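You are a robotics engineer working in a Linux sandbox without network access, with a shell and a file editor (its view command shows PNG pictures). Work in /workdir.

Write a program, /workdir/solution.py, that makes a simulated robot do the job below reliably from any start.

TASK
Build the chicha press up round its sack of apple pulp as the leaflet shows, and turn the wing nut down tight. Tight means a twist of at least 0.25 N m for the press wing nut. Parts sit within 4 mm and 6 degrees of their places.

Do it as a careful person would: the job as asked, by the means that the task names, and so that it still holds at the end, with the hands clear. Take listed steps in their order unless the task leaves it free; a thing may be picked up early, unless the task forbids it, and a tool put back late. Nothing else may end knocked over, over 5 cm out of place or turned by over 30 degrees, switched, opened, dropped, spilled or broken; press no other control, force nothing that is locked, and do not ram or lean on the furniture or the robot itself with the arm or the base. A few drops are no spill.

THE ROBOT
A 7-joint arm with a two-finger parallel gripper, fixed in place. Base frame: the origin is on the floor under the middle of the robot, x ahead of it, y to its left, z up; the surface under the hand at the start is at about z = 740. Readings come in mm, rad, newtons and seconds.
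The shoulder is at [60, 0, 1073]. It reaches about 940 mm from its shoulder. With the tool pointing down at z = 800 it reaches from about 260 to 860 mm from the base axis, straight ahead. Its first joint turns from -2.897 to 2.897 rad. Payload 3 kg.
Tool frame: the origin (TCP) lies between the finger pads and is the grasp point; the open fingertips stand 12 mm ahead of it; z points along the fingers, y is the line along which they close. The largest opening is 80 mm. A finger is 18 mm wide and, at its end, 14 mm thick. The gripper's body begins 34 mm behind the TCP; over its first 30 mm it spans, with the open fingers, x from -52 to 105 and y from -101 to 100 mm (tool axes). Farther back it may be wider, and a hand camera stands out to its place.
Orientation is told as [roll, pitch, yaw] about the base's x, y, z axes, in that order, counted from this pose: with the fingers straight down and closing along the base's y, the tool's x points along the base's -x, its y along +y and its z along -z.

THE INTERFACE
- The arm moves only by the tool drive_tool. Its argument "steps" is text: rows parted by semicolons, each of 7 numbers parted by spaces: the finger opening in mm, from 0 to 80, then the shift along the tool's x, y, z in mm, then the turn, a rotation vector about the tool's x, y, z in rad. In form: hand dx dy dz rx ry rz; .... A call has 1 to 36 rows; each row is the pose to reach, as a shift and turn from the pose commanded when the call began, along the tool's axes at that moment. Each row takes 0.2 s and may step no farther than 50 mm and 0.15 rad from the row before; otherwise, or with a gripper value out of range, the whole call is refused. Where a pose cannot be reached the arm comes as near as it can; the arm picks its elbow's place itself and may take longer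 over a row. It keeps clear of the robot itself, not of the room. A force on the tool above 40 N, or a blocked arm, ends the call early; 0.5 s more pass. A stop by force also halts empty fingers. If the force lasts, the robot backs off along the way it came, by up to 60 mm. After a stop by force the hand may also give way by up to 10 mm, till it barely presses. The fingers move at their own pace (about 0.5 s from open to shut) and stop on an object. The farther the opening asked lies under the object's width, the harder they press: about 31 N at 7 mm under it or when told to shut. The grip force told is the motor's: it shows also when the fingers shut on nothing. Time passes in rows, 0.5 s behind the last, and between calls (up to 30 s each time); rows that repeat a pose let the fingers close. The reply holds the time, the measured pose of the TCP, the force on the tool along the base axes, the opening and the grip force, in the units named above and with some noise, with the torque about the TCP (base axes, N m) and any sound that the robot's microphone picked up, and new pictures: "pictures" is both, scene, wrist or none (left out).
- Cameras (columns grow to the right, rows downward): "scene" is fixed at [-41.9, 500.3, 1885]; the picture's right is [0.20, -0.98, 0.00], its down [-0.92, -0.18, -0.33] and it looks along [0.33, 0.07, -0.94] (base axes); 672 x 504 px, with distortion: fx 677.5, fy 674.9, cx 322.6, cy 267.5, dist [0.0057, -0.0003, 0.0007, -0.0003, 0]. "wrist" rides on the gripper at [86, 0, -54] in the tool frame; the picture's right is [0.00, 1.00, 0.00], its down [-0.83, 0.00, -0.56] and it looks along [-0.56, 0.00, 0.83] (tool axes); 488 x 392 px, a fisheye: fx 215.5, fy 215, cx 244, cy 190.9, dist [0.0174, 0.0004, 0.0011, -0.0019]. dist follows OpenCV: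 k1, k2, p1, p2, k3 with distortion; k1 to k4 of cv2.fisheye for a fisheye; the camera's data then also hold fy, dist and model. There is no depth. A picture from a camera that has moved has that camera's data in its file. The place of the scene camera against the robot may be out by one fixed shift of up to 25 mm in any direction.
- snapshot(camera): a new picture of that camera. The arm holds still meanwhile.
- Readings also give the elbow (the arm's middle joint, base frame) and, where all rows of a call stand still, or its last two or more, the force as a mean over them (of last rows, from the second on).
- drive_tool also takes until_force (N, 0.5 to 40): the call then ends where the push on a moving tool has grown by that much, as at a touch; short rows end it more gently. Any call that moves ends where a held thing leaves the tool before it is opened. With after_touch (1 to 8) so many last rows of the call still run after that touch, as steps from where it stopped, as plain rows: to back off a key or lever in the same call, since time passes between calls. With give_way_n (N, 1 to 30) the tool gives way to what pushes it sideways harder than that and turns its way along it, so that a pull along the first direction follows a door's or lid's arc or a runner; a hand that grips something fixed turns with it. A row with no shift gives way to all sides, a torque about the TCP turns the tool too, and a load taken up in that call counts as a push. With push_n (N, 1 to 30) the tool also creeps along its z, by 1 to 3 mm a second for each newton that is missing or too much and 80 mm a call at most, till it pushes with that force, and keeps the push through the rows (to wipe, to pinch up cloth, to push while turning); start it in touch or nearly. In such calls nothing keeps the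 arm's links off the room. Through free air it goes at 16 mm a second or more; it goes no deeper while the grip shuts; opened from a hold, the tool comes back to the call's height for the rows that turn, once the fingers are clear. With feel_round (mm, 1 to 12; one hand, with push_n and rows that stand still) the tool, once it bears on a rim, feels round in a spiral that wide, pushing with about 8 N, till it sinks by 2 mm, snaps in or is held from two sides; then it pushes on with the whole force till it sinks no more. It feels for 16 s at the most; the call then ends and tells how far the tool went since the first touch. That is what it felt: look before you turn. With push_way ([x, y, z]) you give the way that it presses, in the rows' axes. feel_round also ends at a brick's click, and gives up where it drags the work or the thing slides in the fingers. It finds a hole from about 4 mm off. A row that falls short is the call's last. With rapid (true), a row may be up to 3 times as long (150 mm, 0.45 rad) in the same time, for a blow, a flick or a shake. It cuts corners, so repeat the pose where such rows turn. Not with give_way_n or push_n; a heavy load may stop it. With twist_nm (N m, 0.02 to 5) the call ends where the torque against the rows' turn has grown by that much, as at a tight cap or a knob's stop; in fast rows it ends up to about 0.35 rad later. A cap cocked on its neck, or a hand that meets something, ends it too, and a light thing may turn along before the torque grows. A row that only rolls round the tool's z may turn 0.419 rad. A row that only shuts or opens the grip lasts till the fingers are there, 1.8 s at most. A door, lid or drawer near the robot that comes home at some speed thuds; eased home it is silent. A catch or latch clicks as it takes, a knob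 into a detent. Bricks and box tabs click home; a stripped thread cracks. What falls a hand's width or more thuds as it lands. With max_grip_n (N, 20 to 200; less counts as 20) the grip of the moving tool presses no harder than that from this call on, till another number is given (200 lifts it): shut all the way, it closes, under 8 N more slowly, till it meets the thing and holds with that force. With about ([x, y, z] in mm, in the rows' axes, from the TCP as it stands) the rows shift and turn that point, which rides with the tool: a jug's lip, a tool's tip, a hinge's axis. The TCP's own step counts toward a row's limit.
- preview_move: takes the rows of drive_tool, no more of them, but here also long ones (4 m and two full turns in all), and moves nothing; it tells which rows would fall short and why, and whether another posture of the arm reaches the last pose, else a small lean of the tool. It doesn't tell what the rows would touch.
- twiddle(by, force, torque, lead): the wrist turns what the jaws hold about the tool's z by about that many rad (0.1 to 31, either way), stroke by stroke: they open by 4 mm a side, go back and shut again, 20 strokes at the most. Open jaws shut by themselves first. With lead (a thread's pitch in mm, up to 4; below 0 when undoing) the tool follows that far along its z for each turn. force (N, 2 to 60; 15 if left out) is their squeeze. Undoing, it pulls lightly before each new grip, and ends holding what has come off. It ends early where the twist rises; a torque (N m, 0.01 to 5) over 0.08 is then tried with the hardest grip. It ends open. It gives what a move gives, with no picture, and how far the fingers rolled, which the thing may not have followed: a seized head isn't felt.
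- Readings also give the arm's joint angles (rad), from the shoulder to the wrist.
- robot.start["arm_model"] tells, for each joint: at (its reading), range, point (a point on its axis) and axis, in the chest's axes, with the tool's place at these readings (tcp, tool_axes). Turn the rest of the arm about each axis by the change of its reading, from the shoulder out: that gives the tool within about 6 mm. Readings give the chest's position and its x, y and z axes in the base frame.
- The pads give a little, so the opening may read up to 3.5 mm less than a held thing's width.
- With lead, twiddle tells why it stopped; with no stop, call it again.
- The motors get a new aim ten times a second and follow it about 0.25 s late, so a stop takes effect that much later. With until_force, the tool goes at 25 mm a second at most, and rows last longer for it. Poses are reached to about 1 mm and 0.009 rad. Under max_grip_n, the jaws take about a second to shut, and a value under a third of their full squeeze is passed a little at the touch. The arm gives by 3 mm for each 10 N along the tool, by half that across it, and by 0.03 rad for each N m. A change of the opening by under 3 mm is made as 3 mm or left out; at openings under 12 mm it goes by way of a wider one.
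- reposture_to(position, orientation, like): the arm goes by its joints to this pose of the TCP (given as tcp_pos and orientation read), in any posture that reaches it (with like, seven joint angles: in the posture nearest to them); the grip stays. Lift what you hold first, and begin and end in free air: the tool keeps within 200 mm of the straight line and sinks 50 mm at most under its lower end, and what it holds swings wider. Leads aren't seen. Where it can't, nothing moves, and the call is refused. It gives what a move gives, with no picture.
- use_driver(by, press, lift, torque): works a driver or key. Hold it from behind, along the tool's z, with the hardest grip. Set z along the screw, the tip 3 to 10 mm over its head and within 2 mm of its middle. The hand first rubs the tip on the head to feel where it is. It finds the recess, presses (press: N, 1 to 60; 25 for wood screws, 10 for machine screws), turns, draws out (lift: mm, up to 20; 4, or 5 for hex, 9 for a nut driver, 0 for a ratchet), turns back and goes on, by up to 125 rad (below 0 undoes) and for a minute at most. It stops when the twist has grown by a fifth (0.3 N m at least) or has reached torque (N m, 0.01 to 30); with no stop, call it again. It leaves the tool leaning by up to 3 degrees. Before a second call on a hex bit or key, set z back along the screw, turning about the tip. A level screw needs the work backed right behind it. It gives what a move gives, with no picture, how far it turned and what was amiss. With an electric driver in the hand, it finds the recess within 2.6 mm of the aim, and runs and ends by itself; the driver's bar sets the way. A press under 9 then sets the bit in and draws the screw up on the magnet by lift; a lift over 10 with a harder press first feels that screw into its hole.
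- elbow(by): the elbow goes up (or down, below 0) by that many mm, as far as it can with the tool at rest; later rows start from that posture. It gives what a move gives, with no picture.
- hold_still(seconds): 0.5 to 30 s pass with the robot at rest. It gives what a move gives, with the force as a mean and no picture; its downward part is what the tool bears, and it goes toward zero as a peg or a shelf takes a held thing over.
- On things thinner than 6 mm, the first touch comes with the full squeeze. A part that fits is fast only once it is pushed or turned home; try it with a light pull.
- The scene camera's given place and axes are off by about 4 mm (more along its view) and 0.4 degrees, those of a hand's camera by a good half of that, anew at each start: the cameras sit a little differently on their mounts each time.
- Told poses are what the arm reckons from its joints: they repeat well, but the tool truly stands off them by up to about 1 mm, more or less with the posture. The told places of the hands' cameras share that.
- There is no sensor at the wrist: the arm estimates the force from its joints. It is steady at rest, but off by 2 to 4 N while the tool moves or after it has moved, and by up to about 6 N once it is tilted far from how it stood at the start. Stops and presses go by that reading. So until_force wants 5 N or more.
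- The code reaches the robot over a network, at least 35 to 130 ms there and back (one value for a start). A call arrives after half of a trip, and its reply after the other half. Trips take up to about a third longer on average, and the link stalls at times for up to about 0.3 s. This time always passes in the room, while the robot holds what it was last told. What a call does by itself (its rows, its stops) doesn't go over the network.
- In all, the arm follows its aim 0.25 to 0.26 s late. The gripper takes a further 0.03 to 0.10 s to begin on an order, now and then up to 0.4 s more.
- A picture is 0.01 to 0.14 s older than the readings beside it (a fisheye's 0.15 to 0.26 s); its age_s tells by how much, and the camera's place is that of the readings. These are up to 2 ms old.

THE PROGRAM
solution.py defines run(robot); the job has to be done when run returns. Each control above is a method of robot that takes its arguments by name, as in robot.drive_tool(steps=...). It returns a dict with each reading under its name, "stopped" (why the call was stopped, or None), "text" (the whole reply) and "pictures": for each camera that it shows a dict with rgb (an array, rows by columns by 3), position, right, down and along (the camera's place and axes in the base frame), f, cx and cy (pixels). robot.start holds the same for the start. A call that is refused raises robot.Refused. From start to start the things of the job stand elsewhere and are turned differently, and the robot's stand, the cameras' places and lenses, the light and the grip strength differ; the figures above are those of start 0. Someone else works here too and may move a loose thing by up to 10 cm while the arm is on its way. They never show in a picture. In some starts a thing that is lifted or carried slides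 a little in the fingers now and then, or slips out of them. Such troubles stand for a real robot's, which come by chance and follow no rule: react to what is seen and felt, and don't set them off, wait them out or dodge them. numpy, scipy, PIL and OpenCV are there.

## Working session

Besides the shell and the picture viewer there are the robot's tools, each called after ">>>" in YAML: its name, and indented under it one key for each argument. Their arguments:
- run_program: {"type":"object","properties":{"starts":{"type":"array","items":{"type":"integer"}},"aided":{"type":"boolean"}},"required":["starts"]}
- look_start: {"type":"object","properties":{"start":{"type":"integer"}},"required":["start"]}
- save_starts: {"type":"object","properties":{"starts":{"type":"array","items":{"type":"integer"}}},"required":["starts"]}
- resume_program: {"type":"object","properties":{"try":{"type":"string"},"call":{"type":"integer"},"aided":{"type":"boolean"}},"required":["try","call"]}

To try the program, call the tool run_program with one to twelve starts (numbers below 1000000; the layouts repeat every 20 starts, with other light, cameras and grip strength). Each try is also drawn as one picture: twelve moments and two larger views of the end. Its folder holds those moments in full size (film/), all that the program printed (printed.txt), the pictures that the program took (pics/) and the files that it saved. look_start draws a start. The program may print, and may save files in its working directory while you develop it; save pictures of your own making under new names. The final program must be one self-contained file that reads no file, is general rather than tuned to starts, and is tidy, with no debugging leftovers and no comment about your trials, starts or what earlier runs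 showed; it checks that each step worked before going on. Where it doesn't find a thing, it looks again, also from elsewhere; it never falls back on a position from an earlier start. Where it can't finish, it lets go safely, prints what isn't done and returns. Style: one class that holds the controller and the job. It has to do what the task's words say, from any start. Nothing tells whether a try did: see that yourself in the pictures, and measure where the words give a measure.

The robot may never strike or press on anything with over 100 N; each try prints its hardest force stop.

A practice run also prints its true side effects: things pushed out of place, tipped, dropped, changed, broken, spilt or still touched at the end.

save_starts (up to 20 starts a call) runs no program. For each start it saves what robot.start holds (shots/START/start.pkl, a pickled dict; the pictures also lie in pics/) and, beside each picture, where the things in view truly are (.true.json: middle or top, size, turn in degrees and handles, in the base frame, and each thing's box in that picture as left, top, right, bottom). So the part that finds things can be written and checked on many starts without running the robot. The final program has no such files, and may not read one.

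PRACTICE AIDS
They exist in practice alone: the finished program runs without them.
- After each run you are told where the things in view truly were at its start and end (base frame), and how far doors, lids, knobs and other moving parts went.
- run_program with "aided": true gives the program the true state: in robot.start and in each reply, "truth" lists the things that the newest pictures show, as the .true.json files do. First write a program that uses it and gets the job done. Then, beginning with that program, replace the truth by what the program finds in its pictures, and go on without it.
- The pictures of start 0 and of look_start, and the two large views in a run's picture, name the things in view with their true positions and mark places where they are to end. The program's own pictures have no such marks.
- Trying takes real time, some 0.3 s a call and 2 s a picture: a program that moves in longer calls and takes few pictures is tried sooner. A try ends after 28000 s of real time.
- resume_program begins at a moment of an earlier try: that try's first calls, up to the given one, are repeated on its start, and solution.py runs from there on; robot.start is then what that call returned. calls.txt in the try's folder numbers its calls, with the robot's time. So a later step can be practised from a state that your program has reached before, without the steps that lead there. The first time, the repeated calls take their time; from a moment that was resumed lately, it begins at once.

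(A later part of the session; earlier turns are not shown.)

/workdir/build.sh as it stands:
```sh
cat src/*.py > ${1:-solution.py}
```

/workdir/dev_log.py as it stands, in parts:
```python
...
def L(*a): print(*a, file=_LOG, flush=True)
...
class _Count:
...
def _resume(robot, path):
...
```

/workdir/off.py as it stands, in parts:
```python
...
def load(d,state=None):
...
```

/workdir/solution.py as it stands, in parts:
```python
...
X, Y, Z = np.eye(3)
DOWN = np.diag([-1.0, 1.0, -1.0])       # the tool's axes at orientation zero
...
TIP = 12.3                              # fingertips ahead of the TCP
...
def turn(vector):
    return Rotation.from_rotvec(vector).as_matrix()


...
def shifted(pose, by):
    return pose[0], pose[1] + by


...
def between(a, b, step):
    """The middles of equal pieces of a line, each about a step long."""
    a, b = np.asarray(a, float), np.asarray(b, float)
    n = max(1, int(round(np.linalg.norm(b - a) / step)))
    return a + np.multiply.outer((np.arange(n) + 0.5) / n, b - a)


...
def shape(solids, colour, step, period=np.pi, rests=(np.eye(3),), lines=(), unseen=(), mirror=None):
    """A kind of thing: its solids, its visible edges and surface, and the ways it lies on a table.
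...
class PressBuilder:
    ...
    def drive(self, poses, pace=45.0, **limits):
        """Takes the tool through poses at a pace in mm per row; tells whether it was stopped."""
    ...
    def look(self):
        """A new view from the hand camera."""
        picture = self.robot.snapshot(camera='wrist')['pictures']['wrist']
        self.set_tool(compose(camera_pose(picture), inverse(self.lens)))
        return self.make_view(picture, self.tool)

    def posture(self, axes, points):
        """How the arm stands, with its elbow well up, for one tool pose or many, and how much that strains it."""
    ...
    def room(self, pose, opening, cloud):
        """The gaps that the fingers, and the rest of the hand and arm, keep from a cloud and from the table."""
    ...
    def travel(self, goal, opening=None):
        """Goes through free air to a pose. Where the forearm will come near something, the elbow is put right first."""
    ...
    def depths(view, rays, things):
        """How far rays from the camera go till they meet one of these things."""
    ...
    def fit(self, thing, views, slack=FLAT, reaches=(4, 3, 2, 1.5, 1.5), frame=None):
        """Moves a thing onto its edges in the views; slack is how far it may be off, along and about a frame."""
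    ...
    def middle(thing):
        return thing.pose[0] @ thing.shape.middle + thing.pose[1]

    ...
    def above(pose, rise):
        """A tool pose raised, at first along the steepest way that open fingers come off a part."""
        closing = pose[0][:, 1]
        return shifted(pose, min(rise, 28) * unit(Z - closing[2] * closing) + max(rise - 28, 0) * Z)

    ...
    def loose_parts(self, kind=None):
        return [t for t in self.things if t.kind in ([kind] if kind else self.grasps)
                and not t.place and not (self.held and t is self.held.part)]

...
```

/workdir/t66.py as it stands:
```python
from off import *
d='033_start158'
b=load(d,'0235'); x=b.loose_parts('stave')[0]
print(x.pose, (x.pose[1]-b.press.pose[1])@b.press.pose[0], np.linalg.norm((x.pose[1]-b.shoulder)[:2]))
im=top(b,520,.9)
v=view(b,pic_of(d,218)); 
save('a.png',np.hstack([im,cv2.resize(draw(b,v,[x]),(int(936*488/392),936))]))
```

View /workdir/v/a.png

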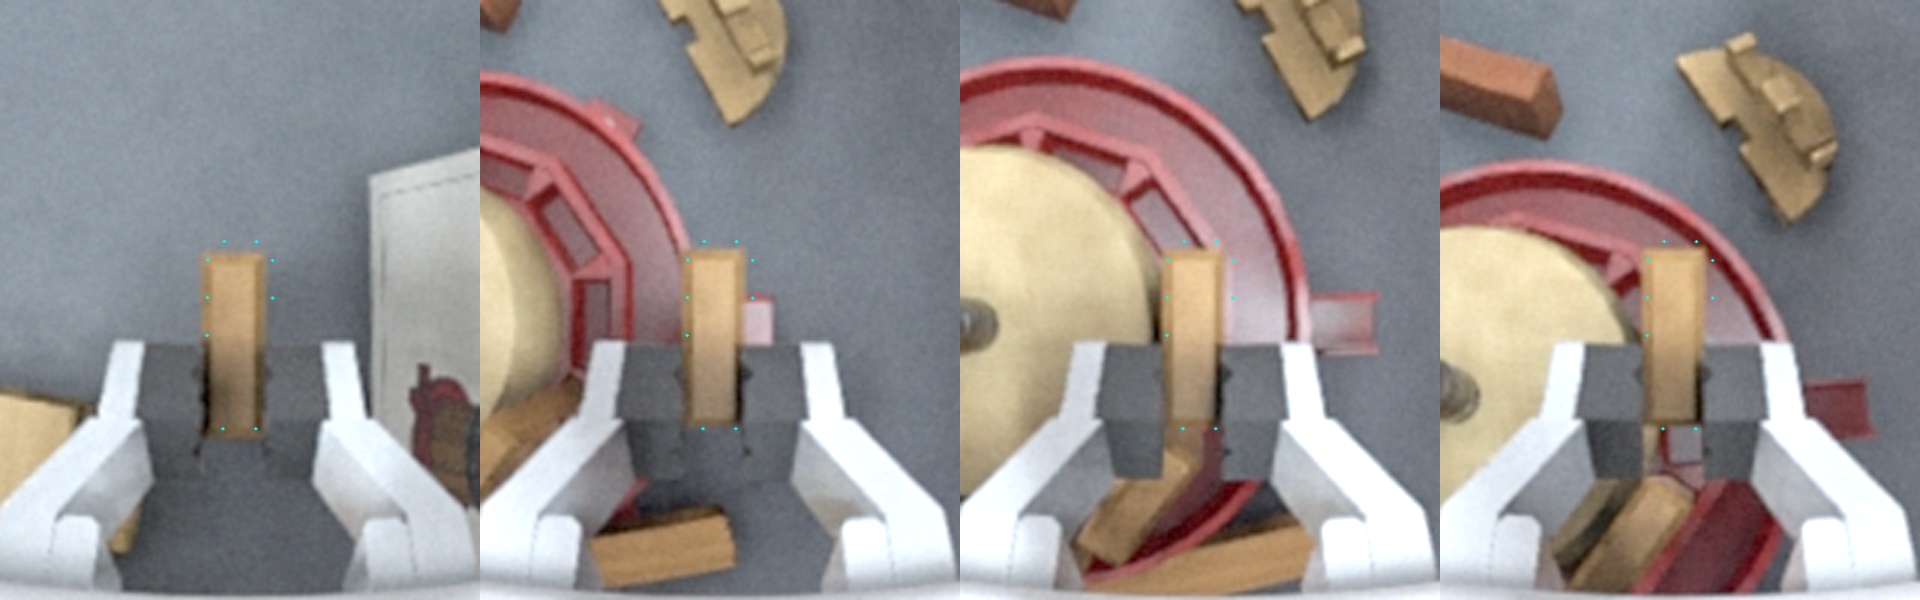

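```bash
cd /workdir && export OMP_NUM_THREADS=1 OPENBLAS_NUM_THREADS=1 && sed -i 's/pic_of(d,218)/pic_of(d,219)/' t66.py && python t66.py
```

```text
(array([[-0.99,  0.  ,  0.13],
       [-0.13, -0.  , -0.99],
       [-0.  , -1.  ,  0.  ]]), array([666.7 , 618.76, 745.5 ])) [-137.32 -298.8     5.5 ] 866.4319182190831
```

View /workdir/v/a.png

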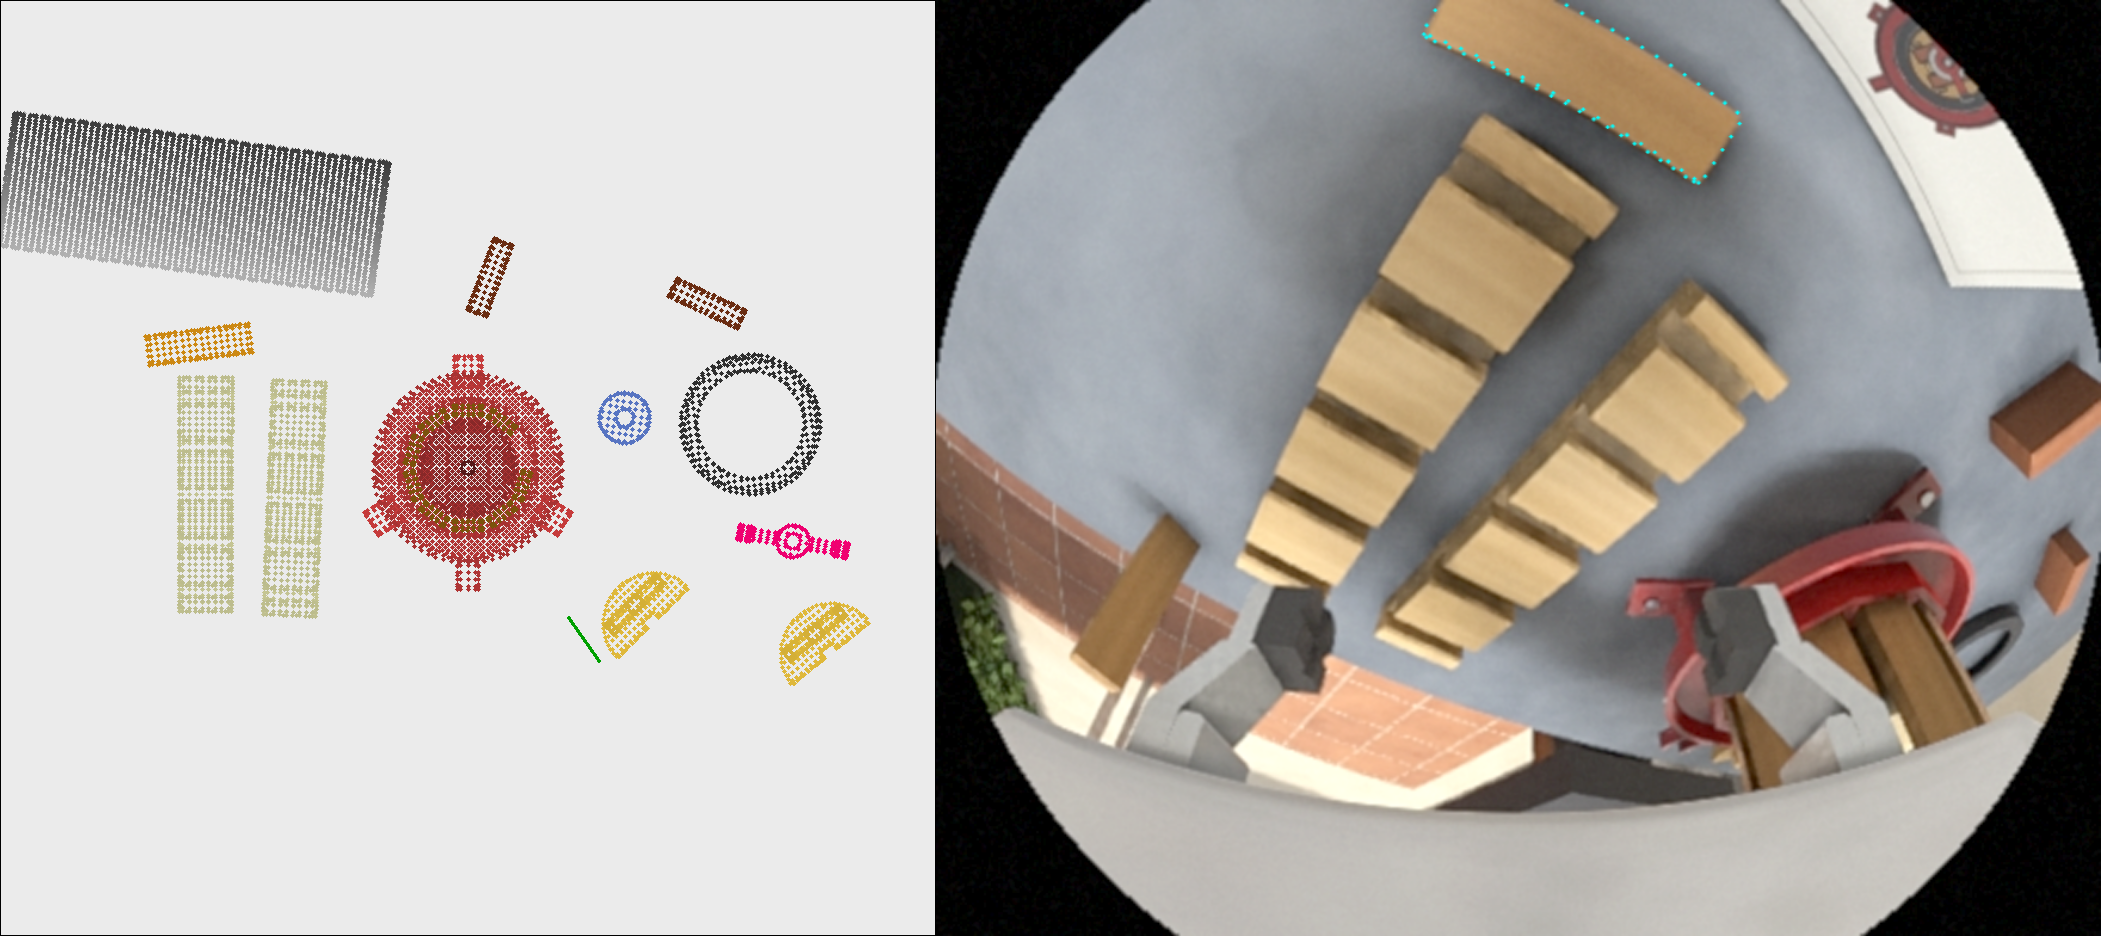

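```bash
cd /workdir && export OMP_NUM_THREADS=1 OPENBLAS_NUM_THREADS=1 && cat > dev_dr.py <<'E'

def drag_for(self, part, shift):
    cloud, best = self.cloud([part]), Record(cost=40)
    cloud = cloud[np.linalg.norm((cloud - self.middle(part))[:, :2], axis=1) < 450]
    lengthwise = part.pose[0][:, part.shape.long_axis] * part.shape.span
    leans = [0 * X] + [tilt * turn(k * np.pi / 4 * Z) @ X for tilt in (0.3, 0.6, 0.85) for k in range(8)]
    for share, lean, spin in itertools.product((0, .8, -.8), leans, np.arange(8) * np.pi / 4):
        eye = Record(position=self.middle(part) + share * lengthwise + 200 * Z)
        point = eye.position - self.depths(eye, -Z[None], [part])[0] * Z
        axes = turn(lean) @ turn(spin * Z) @ DOWN
        start = axes, point - axes @ (*np.clip(-axes[2, :2] * 200, (-9, -14), (9, 14)), TIP)
        end = shifted(start, shift)
        way = [start, end, *(self.above(p, rise) for p in (start, end) for rise in (30, 80)), *((axes, p) for p in between(start[1], end[1], 25))]
        arm = self.posture(*map(np.array, zip(*way)))
        cost = lean @ lean + min(arm.strain.max(), 10 + max(arm.reach.max() - 700, 0) / 2)
        if cost >= best.cost: continue
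        least = np.inf
        for pose in way:
            least = np.minimum(least, self.room(pose, 0, cloud))
            total = cost + np.maximum((3.5, 5) - least, 0) @ (3, 2)
            if total >= best.cost: break
        else: best = Record(cost=total, part=part, start=start, end=end, shift=shift, lean=lean, share=share)
    return best
def truth_of(b, part):
    T = b.robot.truth; T = T.get('things', []) if isinstance(T, dict) else T
    t = min((t for t in T if 'stave' in t['name'] and t['centre'][2] < 780 and 'rack' not in t['name']), key=lambda t: np.linalg.norm(t['centre'] - b.middle(part)), default=None)
    return t and (t['centre'], t['yaw'], t['tilt'])
def run(robot):
    try:
        b=_resume(_Count(robot),'/workdir/runs/033_start158/state_0235.pkl')
        for way, depth in (((0.13, -0.99, 0), 1.5), ((0.13, -0.99, 0), 2.5), ((1, 0, 0), 2), ((-1, 0, 0), 1)):
            part = b.loose_parts('stave')[0]
            p = drag_for(b, part, 35 * np.array(way)); L('plan', p.cost, p.lean, p.share)
            b.travel(b.above(p.start, 80), 0); b.look(); L('before', truth_of(b, part))
            t = b.drive([b.above(p.start, 28), shifted(p.start, -4 * Z)], 5, until_force=7)
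            L('touch', t, b.tool[1] - p.start[1], b.reply['contact_force'])
            start = shifted(b.tool, -depth * Z)
            b.drive([start, start], 5); L('pressed', b.reply['contact_force'], b.tool[1] - start[1])
            b.drive([shifted(start, p.shift)], 5); L('dragged', b.reply['contact_force'], b.tool[1] - start[1])
            b.drive([b.above(b.tool, 28), b.above(b.tool, 80)], 14); b.look(); L('after', truth_of(b, part))
            c = truth_of(b, part)
            if c: part.pose = part.pose[0], np.r_[c[0][:2], part.pose[1][2]]
            b.fit(part, [b._view])
    except Exception:
        L(_tb.format_exc())
E
cat > t67.py <<'E'
from off import *
src=open('dev_dr.py').read(); exec(src[:src.index('def truth_of')])
b=load('033_start158','0235'); x=b.loose_parts('stave')[0]
for way in ((.13,-.99,0),(1,0,0)):
    t=time.time(); p=drag_for(b,x,35*np.array(way)); print(p.cost,p.lean,p.share,time.time()-t)
E
python t67.py; bash build.sh && cat dev_log.py dev_dr.py >> solution.py
```

```text
14.517802830259322 [-0.  -0.6  0. ] 0.8 1.8148012161254883
23.23495681780271 [-0.  -0.6  0. ] 0.8 1.47420334815979
```

```bash
cd /workdir && ls && ls runs | tail -20 && wc -l src/*.py && cat dev_dr.py
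```

```text
base.pkl
build.sh
cam.py
cases.py
col.py
dev_a.py
dev_b.py
dev_c.py
dev_d1.py
dev_dr.py
dev_drop.py
dev_h.py
dev_log.py
dev_nut.py
dev_r.py
dev_survey.py
dev_truth.py
e1.py
e2.py
e3.py
e_fix.py
e_tidy.py
ed.py
explib.py
fk.py
lg.sh
lint.py
log.txt
m1.py
m2.py
m3.py
meas.py
o1.txt
o2.txt
off.py
old_survey_solution.py
ortho.py
p1.py
p2.py
p3.py
pics
runs
shots
sol_off.py
solution.py
src
src_bak1
src_bak2
src_bak3
src_bak4
src_bak5
src_bak6
src_bak7
src_bak8
src_bak9
start0
t1.py
t10.py
t11.py
t12.py
t13.py
t14.py
t15.py
t16.py
t17.py
t18.py
t19.py
t2.py
t20.py
t21.py
t22.py
t23.py
t24.py
t25.py
t26.py
t27.py
t3.py
t30.py
t31.py
t32.py
t33.py
t34.py
t35.py
t36.py
t37.py
t38.py
t39.py
t4.py
t40.py
t41.py
t42.py
t43.py
t44.py
t45.py
t46.py
t47.py
t48.py
t49.py
t5.py
t50.py
t51.py
t52.py
t53.py
t54.py
t55.py
t56.py
t57.py
t58.py
t59.py
t6.py
t60.py
t61.py
t62.py
t63.py
t64.py
t65.py
t66.py
t67.py
t7.py
t8.py
t9.py
v
031_start125
031_start126
031_start129
031_start130
031_start133
031_start135
031_start139
032_start135
033_start120
033_start125
033_start129
033_start135
033_start143
033_start147
033_start148
033_start151
033_start152
033_start156
033_start157
033_start158
   346 src/00_head.py
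   253 src/10_arm.py
   291 src/20_vision.py
   257 src/30_search.py
   282 src/40_plan.py
   156 src/45_survey.py
   517 src/50_job.py
  2102 total

def drag_for(self, part, shift):
    cloud, best = self.cloud([part]), Record(cost=40)
    cloud = cloud[np.linalg.norm((cloud - self.middle(part))[:, :2], axis=1) < 450]
    lengthwise = part.pose[0][:, part.shape.long_axis] * part.shape.span
    leans = [0 * X] + [tilt * turn(k * np.pi / 4 * Z) @ X for tilt in (0.3, 0.6, 0.85) for k in range(8)]
    for share, lean, spin in itertools.product((0, .8, -.8), leans, np.arange(8) * np.pi / 4):
        eye = Record(position=self.middle(part) + share * lengthwise + 200 * Z)
        point = eye.position - self.depths(eye, -Z[None], [part])[0] * Z
        axes = turn(lean) @ turn(spin * Z) @ DOWN
        start = axes, point - axes @ (*np.clip(-axes[2, :2] * 200, (-9, -14), (9, 14)), TIP)
        end = shifted(start, shift)
        way = [start, end, *(self.above(p, rise) for p in (start, end) for rise in (30, 80)), *((axes, p) for p in between(start[1], end[1], 25))]
        arm = self.posture(*map(np.array, zip(*way)))
        cost = lean @ lean + min(arm.strain.max(), 10 + max(arm.reach.max() - 700, 0) / 2)
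        if cost >= best.cost: continue
        least = np.inf
        for pose in way:
            least = np.minimum(least, self.room(pose, 0, cloud))
            total = cost + np.maximum((3.5, 5) - least, 0) @ (3, 2)
            if total >= best.cost: break
        else: best = Record(cost=total, part=part, start=start, end=end, shift=shift, lean=lean, share=share)
    return best
def truth_of(b, part):
    T = b.robot.truth; T = T.get('things', []) if isinstance(T, dict) else T
    t = min((t for t in T if 'stave' in t['name'] and t['centre'][2] < 780 and 'rack' not in t['name']), key=lambda t: np.linalg.norm(t['centre'] - b.middle(part)), default=None)
    return t and (t['centre'], t['yaw'], t['tilt'])
def run(robot):
    try:
        b=_resume(_Count(robot),'/workdir/runs/033_start158/state_0235.pkl')
        for way, depth in (((0.13, -0.99, 0), 1.5), ((0.13, -0.99, 0), 2.5), ((1, 0, 0), 2), ((-1, 0, 0), 1)):
            part = b.loose_parts('stave')[0]
            p = drag_for(b, part, 35 * np.array(way)); L('plan', p.cost, p.lean, p.share)
            b.travel(b.above(p.start, 80), 0); b.look(); L('before', truth_of(b, part))
            t = b.drive([b.above(p.start, 28), shifted(p.start, -4 * Z)], 5, until_force=7)
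            L('touch', t, b.tool[1] - p.start[1], b.reply['contact_force'])
            start = shifted(b.tool, -depth * Z)
            b.drive([start, start], 5); L('pressed', b.reply['contact_force'], b.tool[1] - start[1])
            b.drive([shifted(start, p.shift)], 5); L('dragged', b.reply['contact_force'], b.tool[1] - start[1])
            b.drive([b.above(b.tool, 28), b.above(b.tool, 80)], 14); b.look(); L('after', truth_of(b, part))
            c = truth_of(b, part)
            if c: part.pose = part.pose[0], np.r_[c[0][:2], part.pose[1][2]]
            b.fit(part, [b._view])
    except Exception:
        L(_tb.format_exc())
```

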